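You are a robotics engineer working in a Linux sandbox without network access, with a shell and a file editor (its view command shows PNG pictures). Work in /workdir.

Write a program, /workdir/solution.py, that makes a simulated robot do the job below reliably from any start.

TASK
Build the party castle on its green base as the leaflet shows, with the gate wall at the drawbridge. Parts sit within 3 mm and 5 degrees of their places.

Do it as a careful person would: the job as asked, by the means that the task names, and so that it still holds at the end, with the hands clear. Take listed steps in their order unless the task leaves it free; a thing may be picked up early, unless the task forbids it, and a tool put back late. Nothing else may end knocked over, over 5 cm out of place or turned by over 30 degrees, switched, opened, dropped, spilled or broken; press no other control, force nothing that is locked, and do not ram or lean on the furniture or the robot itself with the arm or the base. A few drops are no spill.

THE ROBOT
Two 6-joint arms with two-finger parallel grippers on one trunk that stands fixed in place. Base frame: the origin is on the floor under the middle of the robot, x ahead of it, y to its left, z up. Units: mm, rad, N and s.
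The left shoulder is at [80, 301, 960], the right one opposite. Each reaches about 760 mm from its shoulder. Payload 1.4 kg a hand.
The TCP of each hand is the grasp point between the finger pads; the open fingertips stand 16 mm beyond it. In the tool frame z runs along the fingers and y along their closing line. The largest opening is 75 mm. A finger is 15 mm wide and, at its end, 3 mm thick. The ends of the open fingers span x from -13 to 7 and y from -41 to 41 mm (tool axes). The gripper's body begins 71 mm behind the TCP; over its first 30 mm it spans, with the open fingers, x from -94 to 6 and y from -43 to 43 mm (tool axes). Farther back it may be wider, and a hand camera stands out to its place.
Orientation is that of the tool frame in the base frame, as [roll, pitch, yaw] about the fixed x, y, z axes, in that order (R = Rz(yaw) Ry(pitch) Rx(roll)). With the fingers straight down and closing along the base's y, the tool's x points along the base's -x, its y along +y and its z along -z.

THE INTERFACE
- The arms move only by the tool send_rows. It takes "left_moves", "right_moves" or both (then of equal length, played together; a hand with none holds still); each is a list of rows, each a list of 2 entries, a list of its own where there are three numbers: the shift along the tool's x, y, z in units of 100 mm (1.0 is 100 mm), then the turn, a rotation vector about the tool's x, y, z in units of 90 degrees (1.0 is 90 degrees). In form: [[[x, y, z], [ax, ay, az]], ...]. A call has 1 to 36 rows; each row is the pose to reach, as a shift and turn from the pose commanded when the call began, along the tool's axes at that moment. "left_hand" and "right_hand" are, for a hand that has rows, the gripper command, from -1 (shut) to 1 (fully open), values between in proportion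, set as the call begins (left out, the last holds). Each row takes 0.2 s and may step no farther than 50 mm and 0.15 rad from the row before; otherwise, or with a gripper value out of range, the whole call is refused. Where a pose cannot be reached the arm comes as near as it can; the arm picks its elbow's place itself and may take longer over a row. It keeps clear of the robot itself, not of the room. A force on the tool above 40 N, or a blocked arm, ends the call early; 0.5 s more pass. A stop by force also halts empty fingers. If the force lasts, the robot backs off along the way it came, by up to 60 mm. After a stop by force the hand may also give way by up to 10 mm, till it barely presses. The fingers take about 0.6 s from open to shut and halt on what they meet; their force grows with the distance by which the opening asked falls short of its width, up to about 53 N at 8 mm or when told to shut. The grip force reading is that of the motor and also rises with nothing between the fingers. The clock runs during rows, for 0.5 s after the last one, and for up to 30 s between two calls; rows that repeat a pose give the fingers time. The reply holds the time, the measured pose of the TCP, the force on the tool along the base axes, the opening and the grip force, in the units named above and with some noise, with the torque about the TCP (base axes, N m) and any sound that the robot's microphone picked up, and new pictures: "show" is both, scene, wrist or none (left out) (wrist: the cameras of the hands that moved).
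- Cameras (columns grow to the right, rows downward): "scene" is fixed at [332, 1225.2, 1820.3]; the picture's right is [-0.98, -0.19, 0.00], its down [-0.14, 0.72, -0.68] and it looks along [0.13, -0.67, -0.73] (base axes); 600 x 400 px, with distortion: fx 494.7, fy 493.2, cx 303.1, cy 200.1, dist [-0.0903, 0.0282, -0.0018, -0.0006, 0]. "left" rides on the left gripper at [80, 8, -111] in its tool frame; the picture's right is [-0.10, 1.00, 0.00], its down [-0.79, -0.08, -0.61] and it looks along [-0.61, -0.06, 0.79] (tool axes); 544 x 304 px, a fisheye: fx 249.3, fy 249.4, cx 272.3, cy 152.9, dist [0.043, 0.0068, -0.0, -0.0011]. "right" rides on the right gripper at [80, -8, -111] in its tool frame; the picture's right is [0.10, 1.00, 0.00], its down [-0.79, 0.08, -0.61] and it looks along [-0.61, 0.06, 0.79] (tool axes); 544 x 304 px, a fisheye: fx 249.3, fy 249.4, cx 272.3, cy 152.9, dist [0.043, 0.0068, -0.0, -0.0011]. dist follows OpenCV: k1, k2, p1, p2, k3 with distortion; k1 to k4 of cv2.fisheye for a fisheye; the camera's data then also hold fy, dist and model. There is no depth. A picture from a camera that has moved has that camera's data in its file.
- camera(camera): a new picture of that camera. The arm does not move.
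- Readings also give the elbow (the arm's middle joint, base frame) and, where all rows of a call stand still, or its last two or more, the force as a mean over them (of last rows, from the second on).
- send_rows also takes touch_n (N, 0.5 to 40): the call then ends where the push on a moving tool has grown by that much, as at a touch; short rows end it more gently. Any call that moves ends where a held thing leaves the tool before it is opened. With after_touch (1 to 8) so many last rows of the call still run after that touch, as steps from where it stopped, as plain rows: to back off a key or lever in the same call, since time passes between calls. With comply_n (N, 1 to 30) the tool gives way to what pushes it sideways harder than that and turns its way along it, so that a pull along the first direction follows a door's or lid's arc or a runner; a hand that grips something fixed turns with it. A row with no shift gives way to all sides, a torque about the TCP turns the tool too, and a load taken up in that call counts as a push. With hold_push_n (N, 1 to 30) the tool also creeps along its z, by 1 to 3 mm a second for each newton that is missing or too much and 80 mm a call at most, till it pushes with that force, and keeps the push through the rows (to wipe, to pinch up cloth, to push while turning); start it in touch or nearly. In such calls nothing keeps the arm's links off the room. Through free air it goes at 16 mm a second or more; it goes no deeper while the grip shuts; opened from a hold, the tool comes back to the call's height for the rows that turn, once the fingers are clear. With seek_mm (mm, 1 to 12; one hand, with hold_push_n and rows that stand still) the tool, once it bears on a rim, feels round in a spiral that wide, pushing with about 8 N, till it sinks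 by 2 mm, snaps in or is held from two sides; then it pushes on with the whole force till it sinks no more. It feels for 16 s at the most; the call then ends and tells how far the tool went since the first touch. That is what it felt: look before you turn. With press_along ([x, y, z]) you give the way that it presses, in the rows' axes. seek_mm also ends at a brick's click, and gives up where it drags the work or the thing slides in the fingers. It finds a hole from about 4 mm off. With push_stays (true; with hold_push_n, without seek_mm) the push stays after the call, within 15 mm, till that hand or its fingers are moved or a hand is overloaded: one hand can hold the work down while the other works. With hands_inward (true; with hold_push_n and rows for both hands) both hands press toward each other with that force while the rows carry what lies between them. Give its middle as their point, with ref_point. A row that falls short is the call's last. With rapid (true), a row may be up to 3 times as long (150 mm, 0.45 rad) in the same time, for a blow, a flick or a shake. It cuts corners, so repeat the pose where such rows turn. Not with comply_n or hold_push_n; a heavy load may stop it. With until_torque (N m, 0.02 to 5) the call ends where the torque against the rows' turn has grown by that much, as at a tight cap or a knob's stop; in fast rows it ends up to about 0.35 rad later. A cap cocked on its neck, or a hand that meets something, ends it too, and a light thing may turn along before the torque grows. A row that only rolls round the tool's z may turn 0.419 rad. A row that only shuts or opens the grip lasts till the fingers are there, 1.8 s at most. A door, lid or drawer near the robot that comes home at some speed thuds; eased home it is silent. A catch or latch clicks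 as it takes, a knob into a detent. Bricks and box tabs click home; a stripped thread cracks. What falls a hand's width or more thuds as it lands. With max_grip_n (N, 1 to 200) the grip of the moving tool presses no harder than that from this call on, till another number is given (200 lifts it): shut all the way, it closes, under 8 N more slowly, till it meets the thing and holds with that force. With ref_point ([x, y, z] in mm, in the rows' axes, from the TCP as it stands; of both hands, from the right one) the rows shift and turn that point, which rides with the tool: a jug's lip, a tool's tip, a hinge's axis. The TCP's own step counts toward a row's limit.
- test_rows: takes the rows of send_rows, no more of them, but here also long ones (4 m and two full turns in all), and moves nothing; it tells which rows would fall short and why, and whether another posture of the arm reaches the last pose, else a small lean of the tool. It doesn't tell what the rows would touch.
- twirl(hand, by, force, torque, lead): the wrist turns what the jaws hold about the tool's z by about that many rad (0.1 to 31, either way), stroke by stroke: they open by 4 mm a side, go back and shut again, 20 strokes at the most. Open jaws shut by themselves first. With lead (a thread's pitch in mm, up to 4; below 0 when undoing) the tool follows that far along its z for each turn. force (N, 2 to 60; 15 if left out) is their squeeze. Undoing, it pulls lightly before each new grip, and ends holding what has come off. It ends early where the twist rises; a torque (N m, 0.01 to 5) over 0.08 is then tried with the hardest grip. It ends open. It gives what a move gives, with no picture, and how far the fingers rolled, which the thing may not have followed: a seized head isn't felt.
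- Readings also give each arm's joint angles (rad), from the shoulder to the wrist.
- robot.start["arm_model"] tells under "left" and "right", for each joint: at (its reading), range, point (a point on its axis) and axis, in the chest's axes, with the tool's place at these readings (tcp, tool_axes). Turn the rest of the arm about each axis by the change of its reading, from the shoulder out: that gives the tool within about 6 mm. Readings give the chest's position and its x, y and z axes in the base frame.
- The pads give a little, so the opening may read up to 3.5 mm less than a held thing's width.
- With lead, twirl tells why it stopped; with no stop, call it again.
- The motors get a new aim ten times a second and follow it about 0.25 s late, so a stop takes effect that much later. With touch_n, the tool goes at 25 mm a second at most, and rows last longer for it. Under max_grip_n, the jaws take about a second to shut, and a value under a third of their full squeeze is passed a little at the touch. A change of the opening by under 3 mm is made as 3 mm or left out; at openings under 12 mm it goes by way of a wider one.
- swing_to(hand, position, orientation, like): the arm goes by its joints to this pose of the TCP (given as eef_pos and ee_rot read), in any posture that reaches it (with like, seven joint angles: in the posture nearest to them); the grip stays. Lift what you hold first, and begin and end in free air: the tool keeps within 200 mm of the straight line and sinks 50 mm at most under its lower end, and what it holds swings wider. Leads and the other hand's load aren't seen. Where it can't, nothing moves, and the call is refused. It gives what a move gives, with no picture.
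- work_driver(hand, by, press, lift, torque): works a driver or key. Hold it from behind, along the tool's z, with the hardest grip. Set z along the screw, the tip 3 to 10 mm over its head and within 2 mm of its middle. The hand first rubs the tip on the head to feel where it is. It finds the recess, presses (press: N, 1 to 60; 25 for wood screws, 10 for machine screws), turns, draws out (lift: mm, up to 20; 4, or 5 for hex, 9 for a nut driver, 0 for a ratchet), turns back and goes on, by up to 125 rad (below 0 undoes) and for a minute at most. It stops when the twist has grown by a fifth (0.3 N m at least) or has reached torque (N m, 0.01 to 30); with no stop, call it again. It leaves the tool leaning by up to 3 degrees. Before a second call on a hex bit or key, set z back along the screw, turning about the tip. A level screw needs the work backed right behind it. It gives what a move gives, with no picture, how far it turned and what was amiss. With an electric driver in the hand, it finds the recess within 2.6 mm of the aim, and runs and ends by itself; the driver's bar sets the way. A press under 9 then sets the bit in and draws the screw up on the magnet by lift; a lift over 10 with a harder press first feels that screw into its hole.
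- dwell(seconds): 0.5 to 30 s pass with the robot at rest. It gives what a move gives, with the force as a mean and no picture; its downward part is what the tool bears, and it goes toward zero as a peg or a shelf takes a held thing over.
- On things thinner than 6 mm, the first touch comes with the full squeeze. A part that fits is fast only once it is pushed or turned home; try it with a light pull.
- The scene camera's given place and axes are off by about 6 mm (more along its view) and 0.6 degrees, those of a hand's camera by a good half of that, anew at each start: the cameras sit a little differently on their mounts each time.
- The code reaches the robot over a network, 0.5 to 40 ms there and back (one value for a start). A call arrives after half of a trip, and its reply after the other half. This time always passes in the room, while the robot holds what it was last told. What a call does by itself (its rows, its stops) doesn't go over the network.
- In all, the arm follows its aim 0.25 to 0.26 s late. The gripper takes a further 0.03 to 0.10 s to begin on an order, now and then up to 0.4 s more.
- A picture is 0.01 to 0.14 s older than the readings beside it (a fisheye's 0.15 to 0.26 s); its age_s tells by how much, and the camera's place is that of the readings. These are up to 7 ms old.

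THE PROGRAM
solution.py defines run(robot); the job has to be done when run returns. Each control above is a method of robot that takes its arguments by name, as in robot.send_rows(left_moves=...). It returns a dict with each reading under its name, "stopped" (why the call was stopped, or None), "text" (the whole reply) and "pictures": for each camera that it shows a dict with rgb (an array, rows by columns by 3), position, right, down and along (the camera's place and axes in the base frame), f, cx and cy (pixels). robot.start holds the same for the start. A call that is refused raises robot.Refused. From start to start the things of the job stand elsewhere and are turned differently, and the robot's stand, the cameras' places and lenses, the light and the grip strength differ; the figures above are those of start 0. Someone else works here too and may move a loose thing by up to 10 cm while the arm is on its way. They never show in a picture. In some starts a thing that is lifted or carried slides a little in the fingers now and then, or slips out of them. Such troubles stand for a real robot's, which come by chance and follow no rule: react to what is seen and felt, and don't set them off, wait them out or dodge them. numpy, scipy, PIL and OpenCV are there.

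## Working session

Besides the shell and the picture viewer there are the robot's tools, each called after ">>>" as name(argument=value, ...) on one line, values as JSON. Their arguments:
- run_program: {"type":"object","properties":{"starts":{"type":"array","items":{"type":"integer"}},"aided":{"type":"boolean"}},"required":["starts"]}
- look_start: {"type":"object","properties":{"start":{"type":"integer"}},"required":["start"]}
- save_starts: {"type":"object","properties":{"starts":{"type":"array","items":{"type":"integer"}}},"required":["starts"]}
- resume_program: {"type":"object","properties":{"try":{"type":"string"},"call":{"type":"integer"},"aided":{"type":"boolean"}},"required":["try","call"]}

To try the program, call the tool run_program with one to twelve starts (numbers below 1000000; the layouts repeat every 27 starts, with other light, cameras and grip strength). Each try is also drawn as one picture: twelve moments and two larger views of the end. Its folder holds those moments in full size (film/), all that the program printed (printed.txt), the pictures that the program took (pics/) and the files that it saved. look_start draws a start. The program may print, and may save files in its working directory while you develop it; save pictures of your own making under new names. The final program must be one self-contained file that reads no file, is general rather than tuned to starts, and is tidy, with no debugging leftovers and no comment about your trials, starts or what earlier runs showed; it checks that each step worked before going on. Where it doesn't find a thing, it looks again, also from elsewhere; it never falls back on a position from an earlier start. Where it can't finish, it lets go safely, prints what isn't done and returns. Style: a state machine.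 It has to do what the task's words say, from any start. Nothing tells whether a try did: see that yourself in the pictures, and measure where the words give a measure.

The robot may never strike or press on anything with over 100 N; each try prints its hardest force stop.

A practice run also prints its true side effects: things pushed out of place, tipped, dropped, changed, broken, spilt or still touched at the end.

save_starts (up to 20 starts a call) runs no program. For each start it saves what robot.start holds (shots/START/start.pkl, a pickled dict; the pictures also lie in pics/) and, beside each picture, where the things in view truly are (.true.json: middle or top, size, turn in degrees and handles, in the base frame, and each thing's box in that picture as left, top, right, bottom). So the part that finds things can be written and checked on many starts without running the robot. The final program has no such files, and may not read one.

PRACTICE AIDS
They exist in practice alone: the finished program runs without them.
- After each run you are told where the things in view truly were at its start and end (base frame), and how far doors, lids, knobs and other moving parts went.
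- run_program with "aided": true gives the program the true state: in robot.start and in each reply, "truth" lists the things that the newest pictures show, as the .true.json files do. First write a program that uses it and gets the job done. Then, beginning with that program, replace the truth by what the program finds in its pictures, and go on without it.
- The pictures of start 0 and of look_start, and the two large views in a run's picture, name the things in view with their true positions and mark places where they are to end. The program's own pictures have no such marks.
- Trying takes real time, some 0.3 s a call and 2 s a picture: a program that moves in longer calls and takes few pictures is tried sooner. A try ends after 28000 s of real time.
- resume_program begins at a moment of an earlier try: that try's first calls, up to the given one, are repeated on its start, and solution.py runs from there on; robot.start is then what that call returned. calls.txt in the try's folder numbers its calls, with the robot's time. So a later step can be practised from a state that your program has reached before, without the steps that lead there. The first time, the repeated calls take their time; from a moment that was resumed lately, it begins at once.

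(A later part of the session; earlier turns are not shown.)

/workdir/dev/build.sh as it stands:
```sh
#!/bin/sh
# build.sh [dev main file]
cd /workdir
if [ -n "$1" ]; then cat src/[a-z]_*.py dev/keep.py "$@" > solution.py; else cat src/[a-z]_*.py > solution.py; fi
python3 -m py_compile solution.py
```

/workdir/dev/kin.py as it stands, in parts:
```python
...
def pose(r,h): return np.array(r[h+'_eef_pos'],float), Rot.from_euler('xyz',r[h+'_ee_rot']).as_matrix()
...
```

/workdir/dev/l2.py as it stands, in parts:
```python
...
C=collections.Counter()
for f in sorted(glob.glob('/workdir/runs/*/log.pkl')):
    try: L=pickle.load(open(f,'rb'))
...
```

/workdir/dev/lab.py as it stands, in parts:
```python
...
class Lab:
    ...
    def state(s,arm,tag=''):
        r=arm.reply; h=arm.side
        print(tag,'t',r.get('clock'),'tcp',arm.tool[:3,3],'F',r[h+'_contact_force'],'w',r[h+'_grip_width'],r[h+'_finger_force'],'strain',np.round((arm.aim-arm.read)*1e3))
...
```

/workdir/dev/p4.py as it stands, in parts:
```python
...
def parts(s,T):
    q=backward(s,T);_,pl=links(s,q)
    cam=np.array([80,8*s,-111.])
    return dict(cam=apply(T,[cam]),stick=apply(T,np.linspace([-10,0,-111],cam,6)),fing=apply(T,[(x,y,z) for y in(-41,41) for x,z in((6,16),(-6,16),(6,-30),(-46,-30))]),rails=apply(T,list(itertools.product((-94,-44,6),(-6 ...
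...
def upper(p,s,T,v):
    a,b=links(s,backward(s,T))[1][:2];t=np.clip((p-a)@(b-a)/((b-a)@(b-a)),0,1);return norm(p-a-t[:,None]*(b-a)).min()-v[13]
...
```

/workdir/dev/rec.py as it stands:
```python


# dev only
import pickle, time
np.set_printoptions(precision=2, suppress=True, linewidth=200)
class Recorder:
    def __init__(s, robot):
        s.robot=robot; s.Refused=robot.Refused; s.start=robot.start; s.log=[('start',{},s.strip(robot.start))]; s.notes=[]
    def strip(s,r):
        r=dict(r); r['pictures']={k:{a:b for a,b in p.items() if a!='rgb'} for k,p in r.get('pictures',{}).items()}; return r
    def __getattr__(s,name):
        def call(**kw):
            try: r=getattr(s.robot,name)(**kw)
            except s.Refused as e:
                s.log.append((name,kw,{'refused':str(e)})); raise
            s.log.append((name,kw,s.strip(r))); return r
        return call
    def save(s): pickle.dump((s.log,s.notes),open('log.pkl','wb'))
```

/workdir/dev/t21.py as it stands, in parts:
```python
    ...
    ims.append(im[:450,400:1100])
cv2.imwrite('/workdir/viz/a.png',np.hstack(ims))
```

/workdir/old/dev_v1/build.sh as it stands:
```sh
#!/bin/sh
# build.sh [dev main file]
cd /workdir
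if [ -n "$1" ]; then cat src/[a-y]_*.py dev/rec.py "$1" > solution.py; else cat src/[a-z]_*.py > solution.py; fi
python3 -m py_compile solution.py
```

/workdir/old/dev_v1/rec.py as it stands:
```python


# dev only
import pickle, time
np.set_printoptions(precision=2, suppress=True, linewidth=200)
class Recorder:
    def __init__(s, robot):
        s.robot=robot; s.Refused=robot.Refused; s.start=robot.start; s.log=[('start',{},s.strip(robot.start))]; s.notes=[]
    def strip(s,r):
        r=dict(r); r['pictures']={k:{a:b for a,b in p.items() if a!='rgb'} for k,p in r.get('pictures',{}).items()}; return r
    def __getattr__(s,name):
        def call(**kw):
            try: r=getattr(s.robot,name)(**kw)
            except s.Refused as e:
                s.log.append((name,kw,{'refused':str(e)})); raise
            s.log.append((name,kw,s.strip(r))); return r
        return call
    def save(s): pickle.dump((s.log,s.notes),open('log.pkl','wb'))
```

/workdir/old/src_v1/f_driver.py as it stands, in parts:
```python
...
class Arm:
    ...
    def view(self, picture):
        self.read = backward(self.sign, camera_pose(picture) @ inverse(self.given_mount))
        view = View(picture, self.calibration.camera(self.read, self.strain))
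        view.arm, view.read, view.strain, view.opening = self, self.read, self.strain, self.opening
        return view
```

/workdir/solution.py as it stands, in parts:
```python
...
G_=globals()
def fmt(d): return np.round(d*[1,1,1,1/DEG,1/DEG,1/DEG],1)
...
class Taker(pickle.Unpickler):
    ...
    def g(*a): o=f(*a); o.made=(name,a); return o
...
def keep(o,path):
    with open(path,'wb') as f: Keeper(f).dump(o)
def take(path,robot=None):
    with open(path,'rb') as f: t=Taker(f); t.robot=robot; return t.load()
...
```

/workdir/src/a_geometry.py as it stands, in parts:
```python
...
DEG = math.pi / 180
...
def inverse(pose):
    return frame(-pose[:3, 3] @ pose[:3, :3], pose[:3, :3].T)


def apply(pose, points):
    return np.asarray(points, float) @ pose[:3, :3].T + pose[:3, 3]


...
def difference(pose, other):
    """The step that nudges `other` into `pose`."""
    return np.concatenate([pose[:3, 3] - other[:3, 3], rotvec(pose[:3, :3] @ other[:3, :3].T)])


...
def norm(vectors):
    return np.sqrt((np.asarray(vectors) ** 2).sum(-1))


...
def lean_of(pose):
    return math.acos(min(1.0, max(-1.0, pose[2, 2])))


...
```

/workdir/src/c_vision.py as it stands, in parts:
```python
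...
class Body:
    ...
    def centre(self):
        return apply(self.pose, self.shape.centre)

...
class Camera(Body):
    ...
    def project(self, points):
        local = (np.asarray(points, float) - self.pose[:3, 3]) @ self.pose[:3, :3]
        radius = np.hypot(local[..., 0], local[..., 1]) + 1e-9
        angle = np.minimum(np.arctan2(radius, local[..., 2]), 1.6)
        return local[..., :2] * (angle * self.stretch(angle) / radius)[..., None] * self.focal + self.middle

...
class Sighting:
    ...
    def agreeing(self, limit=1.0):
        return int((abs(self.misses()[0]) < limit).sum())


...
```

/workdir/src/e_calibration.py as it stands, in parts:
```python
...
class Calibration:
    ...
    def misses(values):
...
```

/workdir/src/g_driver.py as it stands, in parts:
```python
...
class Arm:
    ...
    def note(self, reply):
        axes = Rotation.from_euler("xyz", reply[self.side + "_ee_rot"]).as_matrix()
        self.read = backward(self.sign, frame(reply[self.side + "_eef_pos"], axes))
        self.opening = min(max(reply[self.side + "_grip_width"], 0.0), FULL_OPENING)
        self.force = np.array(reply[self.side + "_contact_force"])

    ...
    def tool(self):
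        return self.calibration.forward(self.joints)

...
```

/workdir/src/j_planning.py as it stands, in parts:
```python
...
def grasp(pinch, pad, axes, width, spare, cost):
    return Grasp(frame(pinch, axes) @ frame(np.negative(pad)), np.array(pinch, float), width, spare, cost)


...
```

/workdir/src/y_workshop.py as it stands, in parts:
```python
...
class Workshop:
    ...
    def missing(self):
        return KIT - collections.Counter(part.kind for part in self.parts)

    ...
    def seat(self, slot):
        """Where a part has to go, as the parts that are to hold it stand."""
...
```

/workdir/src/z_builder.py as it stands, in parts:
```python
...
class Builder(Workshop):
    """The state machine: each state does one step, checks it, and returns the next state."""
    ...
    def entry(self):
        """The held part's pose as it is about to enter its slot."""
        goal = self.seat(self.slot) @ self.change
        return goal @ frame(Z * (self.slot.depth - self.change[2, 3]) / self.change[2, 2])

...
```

```bash
cd /workdir && cat > dev/m_run.py <<'E'


def run(robot):
    opt=dict(l.split('=') for l in open('/workdir/dev/options.txt').read().split())
    resumed=robot.start.get('clock',0)>0.5
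    rec=Recorder(robot); LOG=open('log.txt','w',buffering=1); FITS=[]; t0=time.process_time()
    def log(*a): print(f'{rec.calls:4d} {rec.clock:6.0f}',*a,file=LOG)
    G_['log']=log
    if resumed:
        b=take(opt['resume'],rec); rec.calls=b.call; state=getattr(b,b.state)
        for a in b.arms: a.note(robot.start)
    else: b=Builder(rec); state=b.prepare
    cur=['']
    def patch(owner,name):
        def deco(g):
            f=owner[name] if isinstance(owner,dict) else getattr(owner,name)
            h=lambda *a,**k:g(f,*a,**k); h.__name__=name
            owner.__setitem__(name,h) if isinstance(owner,dict) else setattr(owner,name,h)
        return deco
    @patch(Arm,'look')
    def _(f,a):
        v=f(a); v.number=rec.calls; v.side=a.side; return v
    last=[None]
    @patch(G_,'fit')
    def _(f,*a,**k):
        r=f(*a,**k); last[0]=r[0]; return r
    def record(tag):
        by={}
        for s in last[0] or []:
            if len(s.points):
                m=np.full(len(s.points),np.nan); m[s.found]=s.misses()[0]
                by.setdefault((s.view.number,s.view.side),[]).append(np.column_stack([s.view.project(apply(s.body.pose,s.points)),m]).astype(np.float32))
        for k,v in by.items(): FITS.append((tag,*k,np.vstack(v)))
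    def agr(body): return '/'.join(f'{s.agreeing()}:{len(s.points)}' for s in last[0] if s.body is body)
    quiet=[0]
    @patch(Workshop,'gone')
    def _(f,w,v):
        quiet[0]=1; r=f(w,v); quiet[0]=0
        if r: log('   GONE',[(p.kind,p.centre.round()) for p in r])
        return r
    @patch(Workshop,'confirm')
    def _(f,w,th,views,*a,**k):
        p=th.pose; r=f(w,th,views,*a,**k)
        if views and (not quiet[0] or r is False):
            record(cur[0]); log('   confirm',th.kind,r,fmt(difference(th.pose,p)),agr(th),('tool-miss',fmt(difference(w.arm.tool,th.pose@w.take.tool))) if cur[0]=='grasp' and not w.arm.load else '')
        return r
    @patch(Workshop,'fit_castle')
    def _(f,w,views,part=None,*a,**k):
        p=[v.pose for v in views]; B=w.base.pose; r=f(w,views,part,*a,**k); record(cur[0])
        log('   castle base',agr(w.base),fmt(difference(w.base.pose,B))[[0,1,5]],'part',agr(part),'cam',*[norm(difference(v.pose,q)[:3]).round(1) for v,q in zip(views,p)],*(('off',fmt(difference(part.pose,w.seat(w.slot)))) if part and cur[0]!='line_up' else ()))
        return r
    @patch(Arm,'dipped')
    def _(f,a,h):
        r=f(a,h); log('     miss',np.round(difference(r[1],b.entry())*[1,1,1,1/DEG,1/DEG,1/DEG],2)[[0,1,3,4,5]],'h %.1f'%(a.load.pose[2,3]-h),'hold',fmt(difference(a.hold,inverse(b.take.grasp.tool)))); return r
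    for n in('shake_to','dip','trim'):
        @patch(Arm,n)
        def _(f,a,*x,n=n):
            r=f(a,*x); log('    ',n,'F',a.force); return r
    @patch(Arm,'grip')
    def _(f,a,o,*x,**k):
        r=f(a,o,*x,**k)
        if cur[0] in('grasp','push_home','set_down'): log('   grip',o,'->',a.opening,'F',a.force)
        return r
    @patch(Workshop,'recognise')
    def _(f,w,views):
        n=len(w.parts); f(w,views); log('   found',*[f'{p.kind}{np.int32(p.centre)}L{lean_of(p.pose)/DEG:.0f}' for p in w.parts[n:]],[(x.kind,np.int32(x.pose[:2,3]).tolist()) for x in w.fixtures],'missing',dict(w.missing()))
        if w.missing() and 'views' in opt: keep(w,f'views_{rec.calls}.pkl')
    class Stop(Exception): pass
    STATES=[n for n in vars(Builder) if n in 'prepare take_stock choose approach grasp set_down carry line_up push_home check_place recover finish inspect twist find_castle'.split()]
    for n in STATES:
        @patch(Builder,n)
        def _(f,w,n=n):
            cur[0]=n
            if n in('choose','carry','recover'):
                w.call=rec.calls; w.state=n; w.sightings=None; v=w.views; w.views=[]; keep(w,f'ck_{rec.calls}.pkl'); w.views=v
                with open('fits.pkl','wb') as o: pickle.dump(FITS,o)
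            if len(w.placed)>=int(opt.get('parts',99)) and n=='choose' or w.troubles>int(opt.get('troubles',99)): raise Stop
            log(n.upper()); t=time.process_time()
            try: r=f(w)
            except (Trouble,w.refused) as e: log('  TROUBLE',e); w.said=getattr(w,'said',[])+[f'{rec.calls} {n} {e}'[:90]]; raise
            if n=='choose' and r==w.approach:
                k=w.take; T=k.pose@k.tool
                log('  ->',w.slot.name,np.int32(w.part.centre),k.arm.side,'pinch',k.grasp.pinch,'tilt %.0f'%(math.acos(-T[2,2])/DEG),'in part %.0f'%(math.acos(-k.grasp.tool[2,2])/DEG),'skew %.0f'%(k.skew/DEG),'open',k.opening,'rest',None if w.rest is None else (np.int32(w.rest[:3,3]),round(lean_of(w.rest)/DEG)),'cpu %.0f'%(time.process_time()-t))
            return r
    G_['print']=lambda *a,**k:(__import__('builtins').print(*a,**k) if k else log('PRINT',*a))
    try: b.run(getattr(b,state.__name__ if not resumed else b.state))
    except Stop: pass
    except Exception: log(traceback.format_exc()); b.said=getattr(b,'said',[])+[traceback.format_exc()[-200:]]
    with open('fits.pkl','wb') as o: pickle.dump(FITS,o)
    b.views=[]; b.sightings=None; keep(b,'end.pkl')
    log('END placed',len(b.placed),'troubles',b.troubles,'cpu',round(time.process_time()-t0))
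    __import__('builtins').print(len(b.placed),'placed;',*getattr(b,'said',[])[:4],sep=' | ')
E
cat > dev/ov.py <<'E'
# ov.py RUN call [call...] [-c crop] : overlays of the fits made on the pictures of these calls
import sys,pickle,glob,cv2,numpy as np
a=sys.argv[1:]; crop=0; cols=2; sc=1.5
for k in('-c','-n','-s'):
    if k in a:
        i=a.index(k); v=float(a[i+1]); del a[i:i+2]
        if k=='-c': crop=int(v)
        elif k=='-n': cols=int(v)
        else: sc=v
r=glob.glob('/workdir/runs/'+a[0]+'*')[0]; F=pickle.load(open(r+'/fits.pkl','rb')); ims=[]
import os
first=min(int(os.path.basename(p)[:-4].split('_')[0]) for p in glob.glob(r+'/pics/*.png') if not os.path.basename(p).startswith('000'))
for n in map(int,a[1:]):
    p=[p for p in glob.glob(r+'/pics/%03d_*.png'%(n+1))]
    if not p: print('no picture',n); continue
    im=cv2.resize(cv2.imread(p[0]),None,fx=sc,fy=sc,interpolation=cv2.INTER_CUBIC); f=[x for x in F if x[1]==n]; c=np.array(im.shape[1::-1])/2
    if f:
        P=f[-1][3]; c=(np.median(P[:,:2],0)+.5)*sc
        for u,v,e in P:
            x,y=int(round((u+.5)*sc-.5)),int(round((v+.5)*sc-.5)); im[max(y,0):max(y+1+(sc>2),0),max(x,0):max(x+1+(sc>2),0)]=(0,0,255) if np.isnan(e) else (0,255,255) if abs(e)>1 else (255,255,0)
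    if crop: im=cv2.getRectSubPix(im,(crop,crop),(int(c[0]),int(c[1])))
    im=im[::-1,::-1].copy(); cv2.putText(im,f'{n} {f[-1][0] if f else ""}',(3,14),0,.5,(0,255,255),1); ims.append(im)
while len(ims)%cols: ims.append(0*ims[0])
cv2.imwrite('/workdir/viz/a.png',np.vstack([np.hstack(ims[i:i+cols]) for i in range(0,len(ims),cols)]))
E
echo "parts=99 troubles=5 views=1" > dev/options.txt; dev/build.sh dev/m_run.py
```

```text
(no output)
```

>>> run_program(starts=[13,16,23])

```text
start 13: the program ran to its end; ended at 355 s after 211 calls; force stops 0; side effects: castle tower1 is still touched; picture: runs/023_start13/film.png
truly, at the start (base frame, mm): castle base middle [372.0, 20.0, 739.0], turned -169.0 degrees; castle tower middle [493.0, 575.0, 785.0], turned -7.0 degrees; castle wall middle [408.0, -252.0, 770.0], turned -88.0 degrees; tower roof middle [576.0, 344.0, 757.0], turned 178.0 degrees; castle flag middle [288.0, 208.0, 769.0], turned -89.0 degrees; castle tower middle [454.0, 300.0, 794.0], turned -156.0 degrees; castle wall middle [284.0, -256.0, 770.0], turned -88.0 degrees; tower roof middle [221.0, -247.0, 763.0], turned -24.0 degrees; castle flag middle [350.0, 209.0, 769.0], turned -89.0 degrees; castle tower middle [516.0, 427.0, 794.0], turned -148.0 degrees; castle wall middle [470.0, -249.0, 770.0], turned -88.0 degrees; tower roof middle [430.0, -419.0, 766.0], turned -175.0 degrees; castle flag middle [412.0, 210.0, 769.0], turned -89.0 degrees; castle tower middle [368.0, 574.0, 785.0], turned -5.0 degrees; gate wall middle [346.0, -254.0, 778.0], turned -88.0 degrees; tower roof middle [251.0, 316.0, 766.0], turned 113.0 degrees
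truly, at the end (base frame, mm): castle base middle [373.0, 19.0, 739.0], turned -169.0 degrees; castle tower middle [493.0, 575.0, 785.0], turned -7.0 degrees; castle wall middle [408.0, -252.0, 770.0], turned -88.0 degrees; tower roof middle [576.0, 344.0, 757.0], turned 178.0 degrees; castle flag middle [288.0, 208.0, 769.0], turned -89.0 degrees; castle tower middle [427.0, 86.0, 803.0], turned -82.0 degrees; castle wall middle [284.0, -256.0, 770.0], turned -88.0 degrees; tower roof middle [221.0, -247.0, 763.0], turned -24.0 degrees; castle flag middle [350.0, 209.0, 769.0], turned -89.0 degrees; castle tower middle [516.0, 427.0, 794.0], turned -148.0 degrees; castle wall middle [470.0, -249.0, 770.0], turned -88.0 degrees; tower roof middle [430.0, -419.0, 766.0], turned -175.0 degrees; castle flag middle [412.0, 210.0, 769.0], turned -89.0 degrees; castle tower middle [368.0, 574.0, 785.0], turned -5.0 degrees; gate wall middle [346.0, -254.0, 778.0], turned -88.0 degrees; tower roof middle [251.0, 316.0, 766.0], turned 113.0 degrees
0 | placed; | 159 line_up the front left tower doesn't go in | 173 line_up the tower is not where it was held | 184 line_up the tower is not where it was held | 195 line_up the tower is not where it was held

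start 16: the program ran to its end; ended at 680 s after 474 calls; force stops 0; side effects: castle wall1 is still touched; picture: runs/023_start16/film.png
truly, at the start (base frame, mm): castle base middle [361.0, -2.0, 739.0], turned 74.0 degrees; castle tower middle [381.0, 535.0, 785.0], turned 135.0 degrees; castle wall middle [420.0, -267.0, 770.0], turned -92.0 degrees; tower roof middle [573.0, 378.0, 757.0], turned -111.0 degrees; castle flag middle [287.0, 213.0, 769.0], turned -90.0 degrees; castle tower middle [434.0, 323.0, 794.0], turned 70.0 degrees; castle wall middle [296.0, -262.0, 770.0], turned -92.0 degrees; tower roof middle [323.0, -398.0, 766.0], turned -92.0 degrees; castle flag middle [349.0, 213.0, 769.0], turned -90.0 degrees; castle tower middle [505.0, 526.0, 785.0], turned -180.0 degrees; castle wall middle [482.0, -270.0, 770.0], turned -92.0 degrees; tower roof middle [454.0, -440.0, 766.0], turned -97.0 degrees; castle flag middle [411.0, 213.0, 769.0], turned -90.0 degrees; castle tower middle [386.0, 402.0, 794.0], turned -95.0 degrees; gate wall middle [358.0, -264.0, 778.0], turned -92.0 degrees; tower roof middle [245.0, 383.0, 766.0], turned -78.0 degrees
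truly, at the end (base frame, mm): castle base middle [361.0, -2.0, 739.0], turned 74.0 degrees; castle tower middle [308.0, 87.0, 795.0], turned 74.0 degrees; castle wall middle [288.0, 18.0, 779.0], turned -106.0 degrees; tower roof middle [573.0, 378.0, 757.0], turned -111.0 degrees; castle flag middle [287.0, 213.0, 769.0], turned -90.0 degrees; castle tower middle [404.0, -87.0, 795.0], turned -16.0 degrees; castle wall middle [336.0, -67.0, 779.0], turned 164.0 degrees; tower roof middle [323.0, -398.0, 766.0], turned -92.0 degrees; castle flag middle [349.0, 213.0, 769.0], turned -90.0 degrees; castle tower middle [270.0, -48.0, 795.0], turned 74.0 degrees; castle wall middle [482.0, -270.0, 770.0], turned -92.0 degrees; tower roof middle [454.0, -440.0, 766.0], turned -97.0 degrees; castle flag middle [411.0, 213.0, 769.0], turned -90.0 degrees; castle tower middle [443.0, 48.0, 795.0], turned 73.0 degrees; gate wall middle [358.0, -264.0, 778.0], turned -92.0 degrees; tower roof middle [245.0, 383.0, 766.0], turned -78.0 degrees
5 | placed; | 261 line_up the base is not where it was | 269 carry right hand out of reach, approached as far as the arm can: row 16 (row 16: the a | 353 push_home the wall is not where it was held | 379 push_home the wall is not where it was held

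start 23: the program ran to its end; ended at 1300 s after 1057 calls; force stops 0; side effects: castle flag2 is still touched; picture: runs/023_start23/film.png
truly, at the start (base frame, mm): castle base middle [427.0, 34.0, 739.0], turned -67.0 degrees; castle tower middle [414.0, 454.0, 794.0], turned -34.0 degrees; castle wall middle [461.0, -205.0, 770.0], turned -90.0 degrees; tower roof middle [482.0, 598.0, 757.0], turned 142.0 degrees; castle flag middle [337.0, 263.0, 769.0], turned -90.0 degrees; castle tower middle [471.0, 342.0, 794.0], turned -30.0 degrees; castle wall middle [337.0, -205.0, 770.0], turned -90.0 degrees; tower roof middle [347.0, -325.0, 766.0], turned -52.0 degrees; castle flag middle [399.0, 263.0, 769.0], turned -90.0 degrees; castle tower middle [566.0, 384.0, 794.0], turned 52.0 degrees; castle wall middle [523.0, -205.0, 770.0], turned -90.0 degrees; tower roof middle [632.0, -382.0, 757.0], turned 60.0 degrees; castle flag middle [461.0, 263.0, 769.0], turned -90.0 degrees; castle tower middle [370.0, 590.0, 785.0], turned -4.0 degrees; gate wall middle [399.0, -205.0, 778.0], turned -90.0 degrees; tower roof middle [348.0, 335.0, 766.0], turned -118.0 degrees
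truly, at the end (base frame, mm): castle base middle [427.0, 34.0, 739.0], turned -67.0 degrees; castle tower middle [395.0, -56.0, 795.0], turned -67.0 degrees; castle wall middle [404.0, 100.0, 779.0], turned -157.0 degrees; tower roof middle [394.0, -56.0, 867.0], turned 122.0 degrees; castle flag middle [337.0, 262.0, 769.0], turned -90.0 degrees; castle tower middle [340.0, 73.0, 795.0], turned -67.0 degrees; castle wall middle [496.0, 64.0, 779.0], turned -67.0 degrees; tower roof middle [339.0, 73.0, 867.0], turned -42.0 degrees; castle flag middle [399.0, 262.0, 769.0], turned -90.0 degrees; castle tower middle [468.0, 128.0, 795.0], turned 23.0 degrees; castle wall middle [458.0, -28.0, 779.0], turned -157.0 degrees; tower roof middle [523.0, 0.0, 867.0], turned 140.0 degrees; castle flag middle [530.0, -15.0, 909.0], turned -64.0 degrees; castle tower middle [523.0, -1.0, 795.0], turned -67.0 degrees; gate wall middle [367.0, 8.0, 787.0], turned -67.0 degrees; tower roof middle [467.0, 128.0, 867.0], turned 89.0 degrees
12 | placed; | 418 grasp a straight move is out of reach | 590 line_up the gate doesn't go in | 838 push_home the back left roof sticks | 950 line_up the back right flag doesn't go in
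```

```bash
cd /workdir && sed -n 1,62p runs/023_start13/log.txt | cut -c1-190
```

```text
   0      0 PREPARE
  64    128 TAKE_STOCK
  98    183    found gate[ 357 -253  778]L0 wall[ 419 -251  770]L0 wall[ 481 -248  770]L0 wall[ 295 -255  770]L0 blue roof[590 343 757]L0 blue roof[263 315 766]L0 purple roof[ 441 -418  766]
  98    183 CHOOSE
  98    183   -> front left tower [467 300 794] left pinch [ 0.  0. 82.] tilt 23 in part 23 skew 0 open 70.0 rest None cpu 2
  98    183 APPROACH
 102    211    confirm tower True [-0.2 -0.1 -1.4  0.1 -0.1  0.4] 300:377 
 103    213 GRASP
 105    215    confirm tower True [ 0.5  0.3  0.7 -0.7  0.2 -0.7] 228:244 ('tool-miss', array([-4.5,  9.2, 54.6,  0.9,  0. ,  0.8]))
 107    217    confirm tower True [ 0.2 -1.4 -0.2  0.1 -0.  -0.1] 226:241 ('tool-miss', array([-0.6,  5.4, 18.9,  0.2, -0. , -0.2]))
 109    219    confirm tower True [-0.2  0.2 -0.6  0.3  0.1 -0.1] 195:226 ('tool-miss', array([ 0.7, -1.7, -0.7, -0.3,  0.1,  0.1]))
 110    222    grip 0 -> 43.6 F [ 0.9 -0.2  1.8]
 112    225    grip 0 -> 43.2 F [-1.5  0.  -3. ]
 113    225    confirm tower True [ 2.3 -3.4  0.1  0.8 -0.5  0.6] 103:208 
 113    225 CARRY
 117    234 LINE_UP
 118    237      shake_to F [-6.6  3.9  8. ]
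 120    237    castle base 191:282/286:346 [0.2 0.1 0.1] part 68:218/118:175 cam 0.9 0.5
 120    237      miss [-10.99   6.6    1.86   3.22   1.62] h 32.9 hold [-1.4 -0.2 -2.8 -0.7  1.6 -1.6]
 123    240    castle base 192:286/286:333 [ 0.1 -0.4 -0. ] part 91:218/117:160 cam 0.9 0.5
 123    240      miss [-9.49  5.66  2.    4.    1.36] h 27.3 hold [-0.4 -0.9 -4.2 -0.   2.7 -2.6]
 124    243      shake_to F [-8.3  4.3  6. ]
 126    243    castle base 189:287/284:330 [0. 0. 0.] part 108:223/155:196 cam 0.9 0.5
 126    243      miss [-10.1    5.28   1.6    2.94   0.49] h 24.8 hold [ 1.1 -1.6 -2.6  0.7  3.5 -2.8]
 129    245    castle base 193:286/281:325 [ 0.1 -0.1 -0. ] part 120:225/147:199 cam 0.6 0.4
 129    245      miss [-10.02   4.79   1.59   3.29   0.17] h 24.4 hold [ 1.9 -2.  -2.4  1.1  3.9 -2.6]
 130    248      shake_to F [-6.   2.9  5.9]
 132    248    castle base 187:285/283:325 [0.1 0.4 0.1] part 107:224/155:206 cam 1.1 0.5
 132    248      miss [-9.92  4.34  1.56  2.09  0.25] h 23.3 hold [ 3.1 -2.1 -1.5  1.   4.8 -2.3]
 135    251    castle base 182:286/281:326 [-0.  -0.2 -0. ] part 118:223/155:202 cam 0.3 0.5
 135    251      miss [-9.67  3.99  1.38  2.94  0.28] h 23.2 hold [ 4.4 -2.4 -2.2  1.4  5.9 -2.4]
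 138    254    castle base 177:286/285:326 [ 0.  -0.1 -0. ] part 115:221/148:201 cam 0.3 0.4
 138    254      miss [-10.59   4.22   2.15   3.48  -0.14] h 25.4 hold [ 4.4 -2.6 -4.2  1.6  6.9 -2.1]
 139    257      shake_to F [-6.5  3.7  6. ]
 141    257    castle base 174:286/283:328 [0.  0.1 0. ] part 110:216/148:198 cam 0.7 0.5
 141    257      miss [-11.3    4.22   1.39   2.77   0.28] h 25.8 hold [ 5.4 -2.8 -5.4  1.8  7.9 -2.2]
 144    259    castle base 164:288/286:330 [ 0. -0. -0.] part 106:213/146:193 cam 0.7 0.7
 144    259      miss [-11.58   4.2    2.06   3.48   0.05] h 26.7 hold [ 6.1 -3.  -7.1  2.   9.3 -2.1]
 145    262      shake_to F [-8.1  4.1  7.5]
 147    262    castle base 153:290/285:333 [ 0.1 -0.  -0. ] part 95:206/140:192 cam 0.8 0.6
 147    262      miss [-12.32   4.44   1.82   3.1    0.27] h 27.9 hold [ 6.9 -3.3 -8.8  2.2 10.8 -1.9]
 150    265    castle base 147:288/289:346 [0.1 0.1 0. ] part 91:203/139:197 cam 1.0 0.5
 150    265      miss [-13.32   4.43   2.23   4.09  -0.12] h 30.8 hold [  6.6  -3.3 -11.9   2.4  12.3  -1.9]
 151    268      shake_to F [-7.6  3.9  8.8]
 153    268    castle base 131:280/288:347 [ 0.1 -0.1  0. ] part 94:202/136:191 cam 1.0 0.7
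 153    268      miss [-13.71   4.16   2.13   4.21   0.21] h 30.7 hold [  9.1  -3.7 -13.3   2.9  15.1  -1.9]
 154    271      shake_to F [-5.1  4.1  9.6]
 156    271    castle base 115:272/288:347 [ 0.2 -0.3 -0.1] part 103:211/103:157 cam 1.4 0.4
 156    271      miss [-13.99   3.4    3.56   4.54   0.69] h 31.8 hold [ 12.4  -3.9 -16.2   2.9  19.8  -2.5]
 157    274      shake_to F [-7.5  3.3  8.1]
 159    274    castle base 92:259/289:348 [ 0.6 -1.  -0.4] part 85:200/102:157 cam 4.0 0.7
 159    274      miss [-14.14   1.09   6.02   4.85   0.84] h 33.3 hold [ 17.5  -3.9 -21.5   2.7  29.   -3. ]
 159    274   TROUBLE the front left tower doesn't go in
 159    274 PRINT line_up: the front left tower doesn't go in
 159    274 RECOVER
 161    276    confirm tower True [-0.7  3.9 -2.7  3.2  0.9  1.3] 105:199 
 161    276 CARRY
 167    290 LINE_UP
 168    293      shake_to F [-4.   2.6  8.9]
 170    293    castle base 95:102/211:270 [0.4 0.  0.2] part 55:200/129:224 cam 4.0 2.0
 170    293      miss [-0.06  4.53  1.46  5.48 -0.38] h 40.3 hold [ 25.6  -3.2 -26.6   2.5  38.9  -2.5]
 171    296      shake_to F [-3.4  1.3  7.8]
```

```bash
cd /workdir && python3 dev/ov.py 023_start13 113 119 120 126
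```

```text
no picture 113
no picture 119
no picture 120
```

View /workdir/viz/a.png

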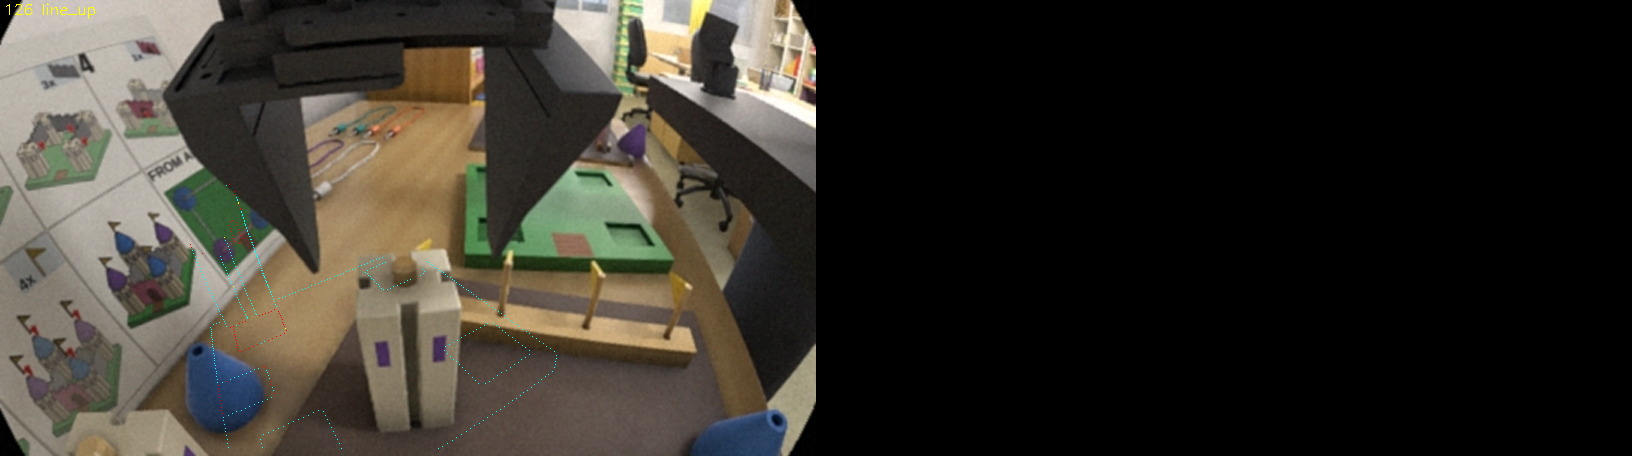

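```bash
cd /workdir && python3 - <<'E'
s=open('dev/ov.py').read()
a=s.index('first=min'); b=s.index('for n in map')
s=s[:a]+'''pics=sorted((p for p in glob.glob(r+'/pics/*.png') if not os.path.basename(p).startswith('000_')),key=lambda p:int(os.path.basename(p).split('_')[0]))
calls=[int(l.split()[0]) for l in open(r+'/calls.txt') if l.split()[-1]=='camera']; M=dict(zip(calls[::-1],pics[::-1]))
'''+s[b:].replace("p=[p for p in glob.glob(r+'/pics/%03d_*.png'%(n+1))]","p=[M[n]] if n in M else []")
open('dev/ov.py','w').write(s)
E
ls runs/023_start13/pics/*.png | wc -l; grep -c camera runs/023_start13/calls.txt; python3 dev/ov.py 023_start13 113 119 120 126
```

```text
96
93
```

View /workdir/viz/a.png

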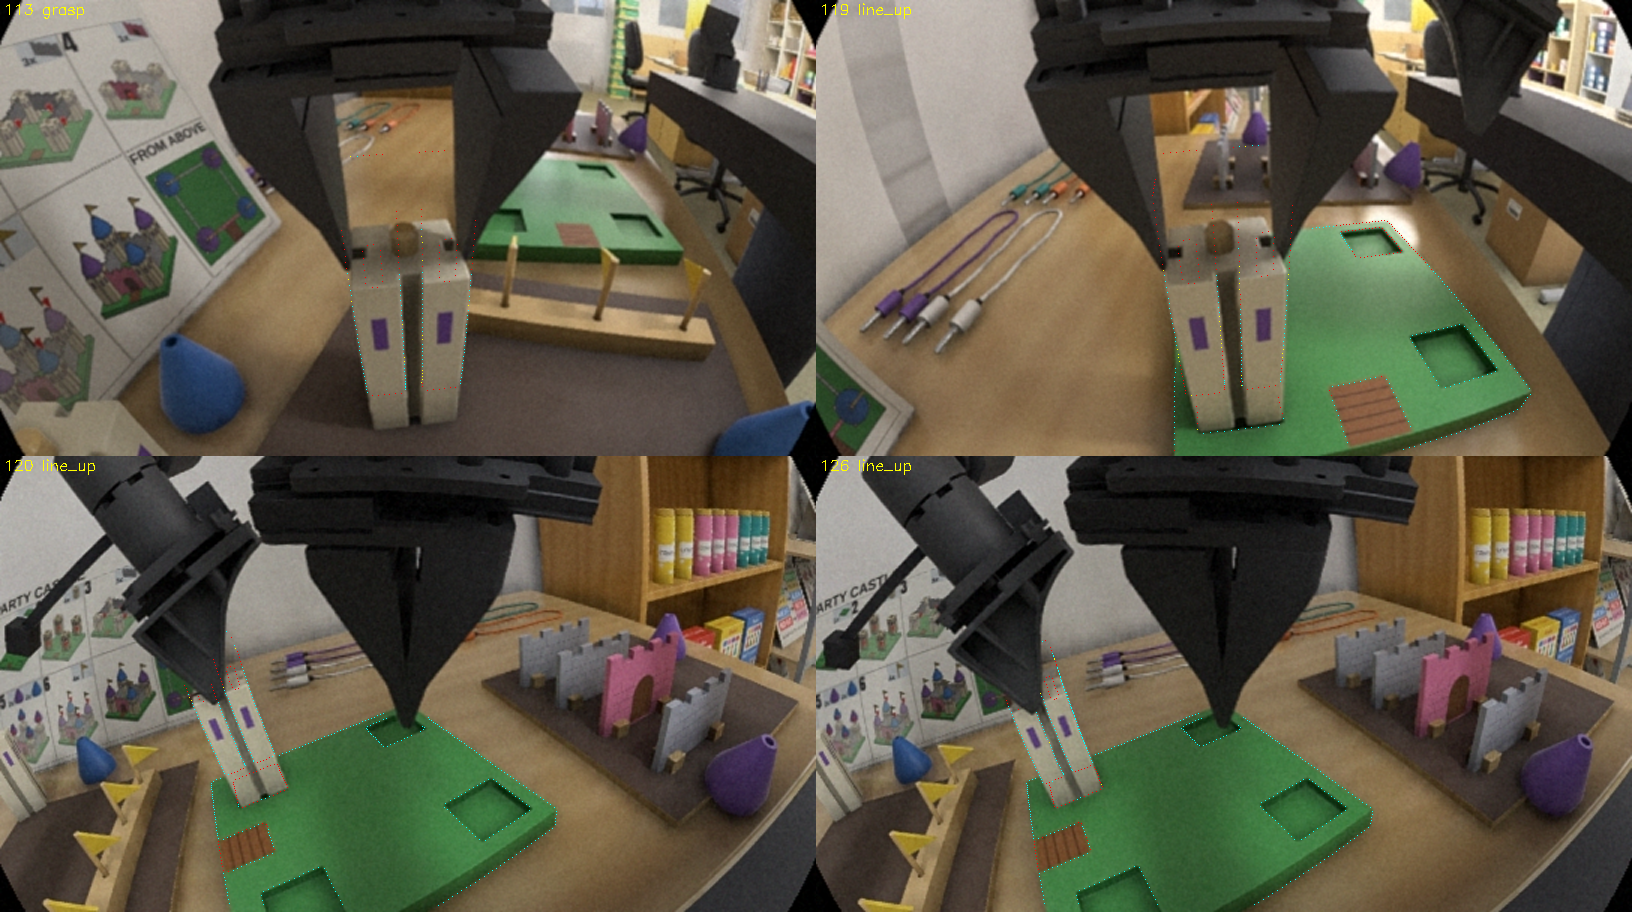

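```bash
cd /workdir && cat > dev/lg.sh <<'E'
#!/bin/sh
# lg.sh RUN from to
awk -v a=$2 -v b=$3 '$1>=a && $1<=b' /workdir/runs/$1*/log.txt | sed -e "s/('tool-miss', array(/T/; s/('off', array(/off/; s/))//; s/,//g; s/  */ /g; s/\[ /[/g; s/ \]/]/g; s/^ //" | cut -d' ' -f1,3- | grep -v PRINT | cut -c1-${4:-170}
E
chmod +x dev/lg.sh; dev/lg.sh 023_start16 98 145; echo; dev/lg.sh 023_start16 250 275; echo;  dev/lg.sh 023_start16 312 385
```

```text
98 found gate[353 -262 778]L0 wall[477 -267 770]L0 wall[415 -264 771]L0 wall[291 -260 770]L0 blue roof[238 384 765]L0 blue roof[569 379 757]L0 purple roof[319 -395 766]L0
98 CHOOSE
98 -> front left tower [428 324 793] left pinch [0. 0. 82.] tilt 23 in part 23 skew 0 open 70.0 rest None cpu 2
98 APPROACH
102 confirm tower True [0.7 -0.5 -0. -0.1 -0.3 0.4] 253:253 
103 GRASP
105 confirm tower True [-0.3 -0.3 -0.1 -0.1 0.2 -0.4] 238:247 T[-10.4 3.6 53. 0. 0.1 0.3]
107 confirm tower True [0.1 0.1 0.1 0.1 0.1 0.] 234:244 T[-3.9 2.4 19.6 -0.1 0.1 0.1]
109 confirm tower True [-0. 0.3 0.1 -0.1 0. -0.1] 233:240 T[-0.6 1. 0.2 -0. 0.3 0.2]
110 grip 0 -> 43.7 F [-0.1 1. 2.5]
112 grip 0 -> 43.7 F [-0.5 0.5 -2.7]
113 confirm tower True [-0.2 -0. 0.2 -0.1 0.1 0.2] 216:225 
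113 CARRY
117 LINE_UP
118 shake_to F [-4.4 5.1 -1.7]
120 castle base 152:152/325:359 [0.2 -0. 0.] part 215:222/248:283 cam 1.2 1.4
120 miss [1.55 2.3 0.2 -0.02 0.14] h 10.7 hold [-0.9 -0.3 0.3 0.1 -0.2 -0.2]
123 castle base 152:152/330:359 [0.1 -0. -0.] part 212:223/252:283 cam 1.1 1.7
123 miss [0.34 0.95 0.15 0.08 -0.02] h 10.7 hold [-0.9 -0.3 0.3 0.2 -0.2 -0.2]
126 castle base 153:154/329:359 [-0.1 -0.1 0.] part 210:221/257:284 cam 1.3 1.5
126 miss [0.54 -0.12 0.03 -0.01 -0.09] h 10.7 hold [-0.9 -0.3 0.3 0.2 -0.2 -0.1]
127 dip F [-5.8 6.5 -0.7]
129 castle base 142:151/314:359 [-0.1 0.1 0.] part 183:200/205:246 cam 0.6 1.3
129 PUSH_HOME
132 castle base 144:152/310:357 [0.2 0.3 0.] part 175:198/198:240 cam 1.0 1.3 off [-0.3 -0.1 0.1 -0.4 0.3 -180.]
133 grip 62.0 -> 61.8 F [5.6 -6.3 1.5]
134 CHECK_PLACE
136 castle base 144:152/313:360 [0.3 -0.3 -0.1] part 193:225/243:306 cam 1.5 1.8 off [-0.3 0.5 -0.1 0.1 -0.1 -0.3]
136 CHOOSE
136 -> front right tower [380 403 793] left pinch [0. 0. 82.] tilt 22 in part 23 skew 0 open 70.0 rest None cpu 1
136 APPROACH
140 confirm tower True [-0.1 1.2 -0.3 0.1 -0.1 0.7] 220:223 
141 GRASP
143 confirm tower True [0.5 0.3 0.3 0. -0.1 -0.7] 243:247 T[-3. -13.4 53.4 -0.1 0.3 0.5]
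145 confirm tower True [-0.1 0. 0.2 -0. 0.1 0.5] 238:243 T[-2.7 -6. 19. -0.1 0. -0.6]

252 LINE_UP
253 shake_to F [-1.2 1.8 -0.6]
255 castle base 77:94/42:197 [-0.2 -0.1 -0.1] part 192:222/62:166 cam 1.1 0.5
255 miss [2.5 1.43 -0.03 0.06 0.2] h 9.5 hold [-1.8 -0. -0.8 -0. -0.3 -0.1]
258 castle base 78:93/39:195 [-0.2 -0. 0.1] part 206:222/59:148 cam 0.9 0.7
258 miss [0.24 -0.11 0.23 0.15 -0.26] h 10.0 hold [-1.6 -0.1 -0.8 0. -0.2 -0.]
259 dip F [-1.6 2.3 0.8]
261 castle base 67:94/42:190 [0.1 0.1 -0.1] part 185:206/50:117 cam 0.9 1.5
261 TROUBLE the base is not where it was
261 RECOVER
263 confirm tower True [0.1 -0. 0.1 -0. 0.1 0.6] 220:229 
263 CARRY
269 TROUBLE right hand out of reach approached as far as the arm can: row 16 (row 16: the arm would meet the robot's body; short by 40.0 mm and 0.087 rad)
269 RECOVER
271 confirm tower True [-0. 0. 0. 0.1 -0. -0.3] 218:228 
271 CARRY

312 confirm wall True [2.5 1.1 -0.7 0.9 -2.8 -0.3] 75:109 T[2.9 -4.5 20. -0.8 2.4 0.1]
314 confirm wall True [0.5 -0.2 -0.2 0.3 -0.3 0.1] 65:99 T[-1.1 -2. -1. -0.6 0.5 -0.5]
320 trim F [1.4 -0.8 -2.5]
321 confirm wall True [-0.5 0.6 -0. 0. 0.1 -0.2] 58:93 T[2.1 -2.7 0.3 0.1 -0.2 -0.2]
323 trim F [5.3 -1.7 -0.1]
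324 confirm wall True [0.2 -0.1 0.1 -0.1 0. 0.1] 60:84 T[2.1 -1.1 0.3 0.3 -0.3 -0.]
330 trim F [0.3 0. 3.2]
331 grip 0 -> 5.4 F [-1.3 0.4 2.2]
333 grip 0 -> 5.4 F [1.1 -0.1 -1.9]
334 confirm wall True [-0.2 0.5 1.8 -0.2 -0.1 -0.3] 42:74 
334 CARRY
338 LINE_UP
339 shake_to F [-0.9 -0.5 1.]
341 castle base 84:113/41:107 [-0.1 0.2 -0.] part 38:75/94:124 cam 1.0 0.8
341 miss [1.58 -3.5 -0.26 0.21 -1.04] h 12.7 hold [1.8 0. -2.9 0. 0.8 0.]
344 castle base 82:112/41:107 [-0.2 0.1 0.] part 36:75/98:124 cam 1.0 0.7
344 miss [0.48 -0.66 0.01 -0.01 -0.26] h 12.9 hold [1.8 0. -2.8 0.1 0.8 0.]
347 castle base 79:109/42:106 [-0. 0.1 0.] part 38:75/106:124 cam 0.9 1.0
347 miss [-0.21 -0.51 0.17 -0.11 -0.03] h 12.9 hold [1.7 -0.1 -2.9 0.1 0.5 0.1]
348 dip F [-0.6 -1.1 -0.1]
350 castle base 79:108/10:63 [0.1 0.1 0.1] part 31:68/89:120 cam 0.8 1.4
350 PUSH_HOME
353 castle base 62:86/0:44 [0.3 0.1 -0.1] part 0:0/8:61 cam 0.9 1.3 off [-1.1 -1.7 0. -0.8 0.2 0.4]
353 TROUBLE the wall is not where it was held
353 RECOVER
355 confirm wall True [0.2 1.5 1.1 1.4 -0. -0.2] 41:73 
355 CARRY
361 LINE_UP
362 shake_to F [-1.6 -2.5 -1.5]
364 castle base 85:112/46:140 [-0.1 -0. 0.] part 35:75/124:125 cam 1.0 1.2
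364 miss [0.45 -2.68 -0.82 0.05 -0.03] h 11.0 hold [1.7 0.1 -2.9 0.1 0.5 -0.1]
367 castle base 82:111/48:140 [0. -0. 0.] part 35:75/118:126 cam 1.1 1.5
367 miss [0.81 -0.33 -0.34 0.01 -0.13] h 11.4 hold [1.7 0.1 -2.8 0.1 0.5 -0.1]
370 castle base 79:111/48:140 [-0.1 0. 0.] part 35:75/120:126 cam 0.7 0.7
370 miss [0.58 0.58 -0.17 0.1 -0.14] h 11.4 hold [1.9 0.1 -2.9 0.1 0.5 -0.1]
373 castle base 82:111/47:139 [0.2 -0.1 -0.] part 38:75/117:125 cam 0.8 1.4
373 miss [-0.08 -0.33 -0.36 0.27 -0.2] h 11.2 hold [1.6 0. -2.8 0.2 0.6 -0.]
374 dip F [-0.7 -1.5 -0.1]
376 castle base 83:111/17:98 [0.1 -0.1 0.] part 29:68/112:120 cam 0.6 1.5
376 PUSH_HOME
379 castle base 65:88/4:75 [0.2 0.2 -0.] part 0:0/6:68 cam 1.2 1.5 off [0.3 0.1 -0.3 0.5 -0. 0.1]
379 TROUBLE the wall is not where it was held
379 RECOVER
381 confirm wall True [0.4 1.7 0.2 0.8 -0.1 -0.3] 40:73 
381 CARRY
```

```bash
cd /workdir && python3 dev/ov.py 023_start16 254 255 340 341 352 353 -s 1.4
```

```text
(no output)
```

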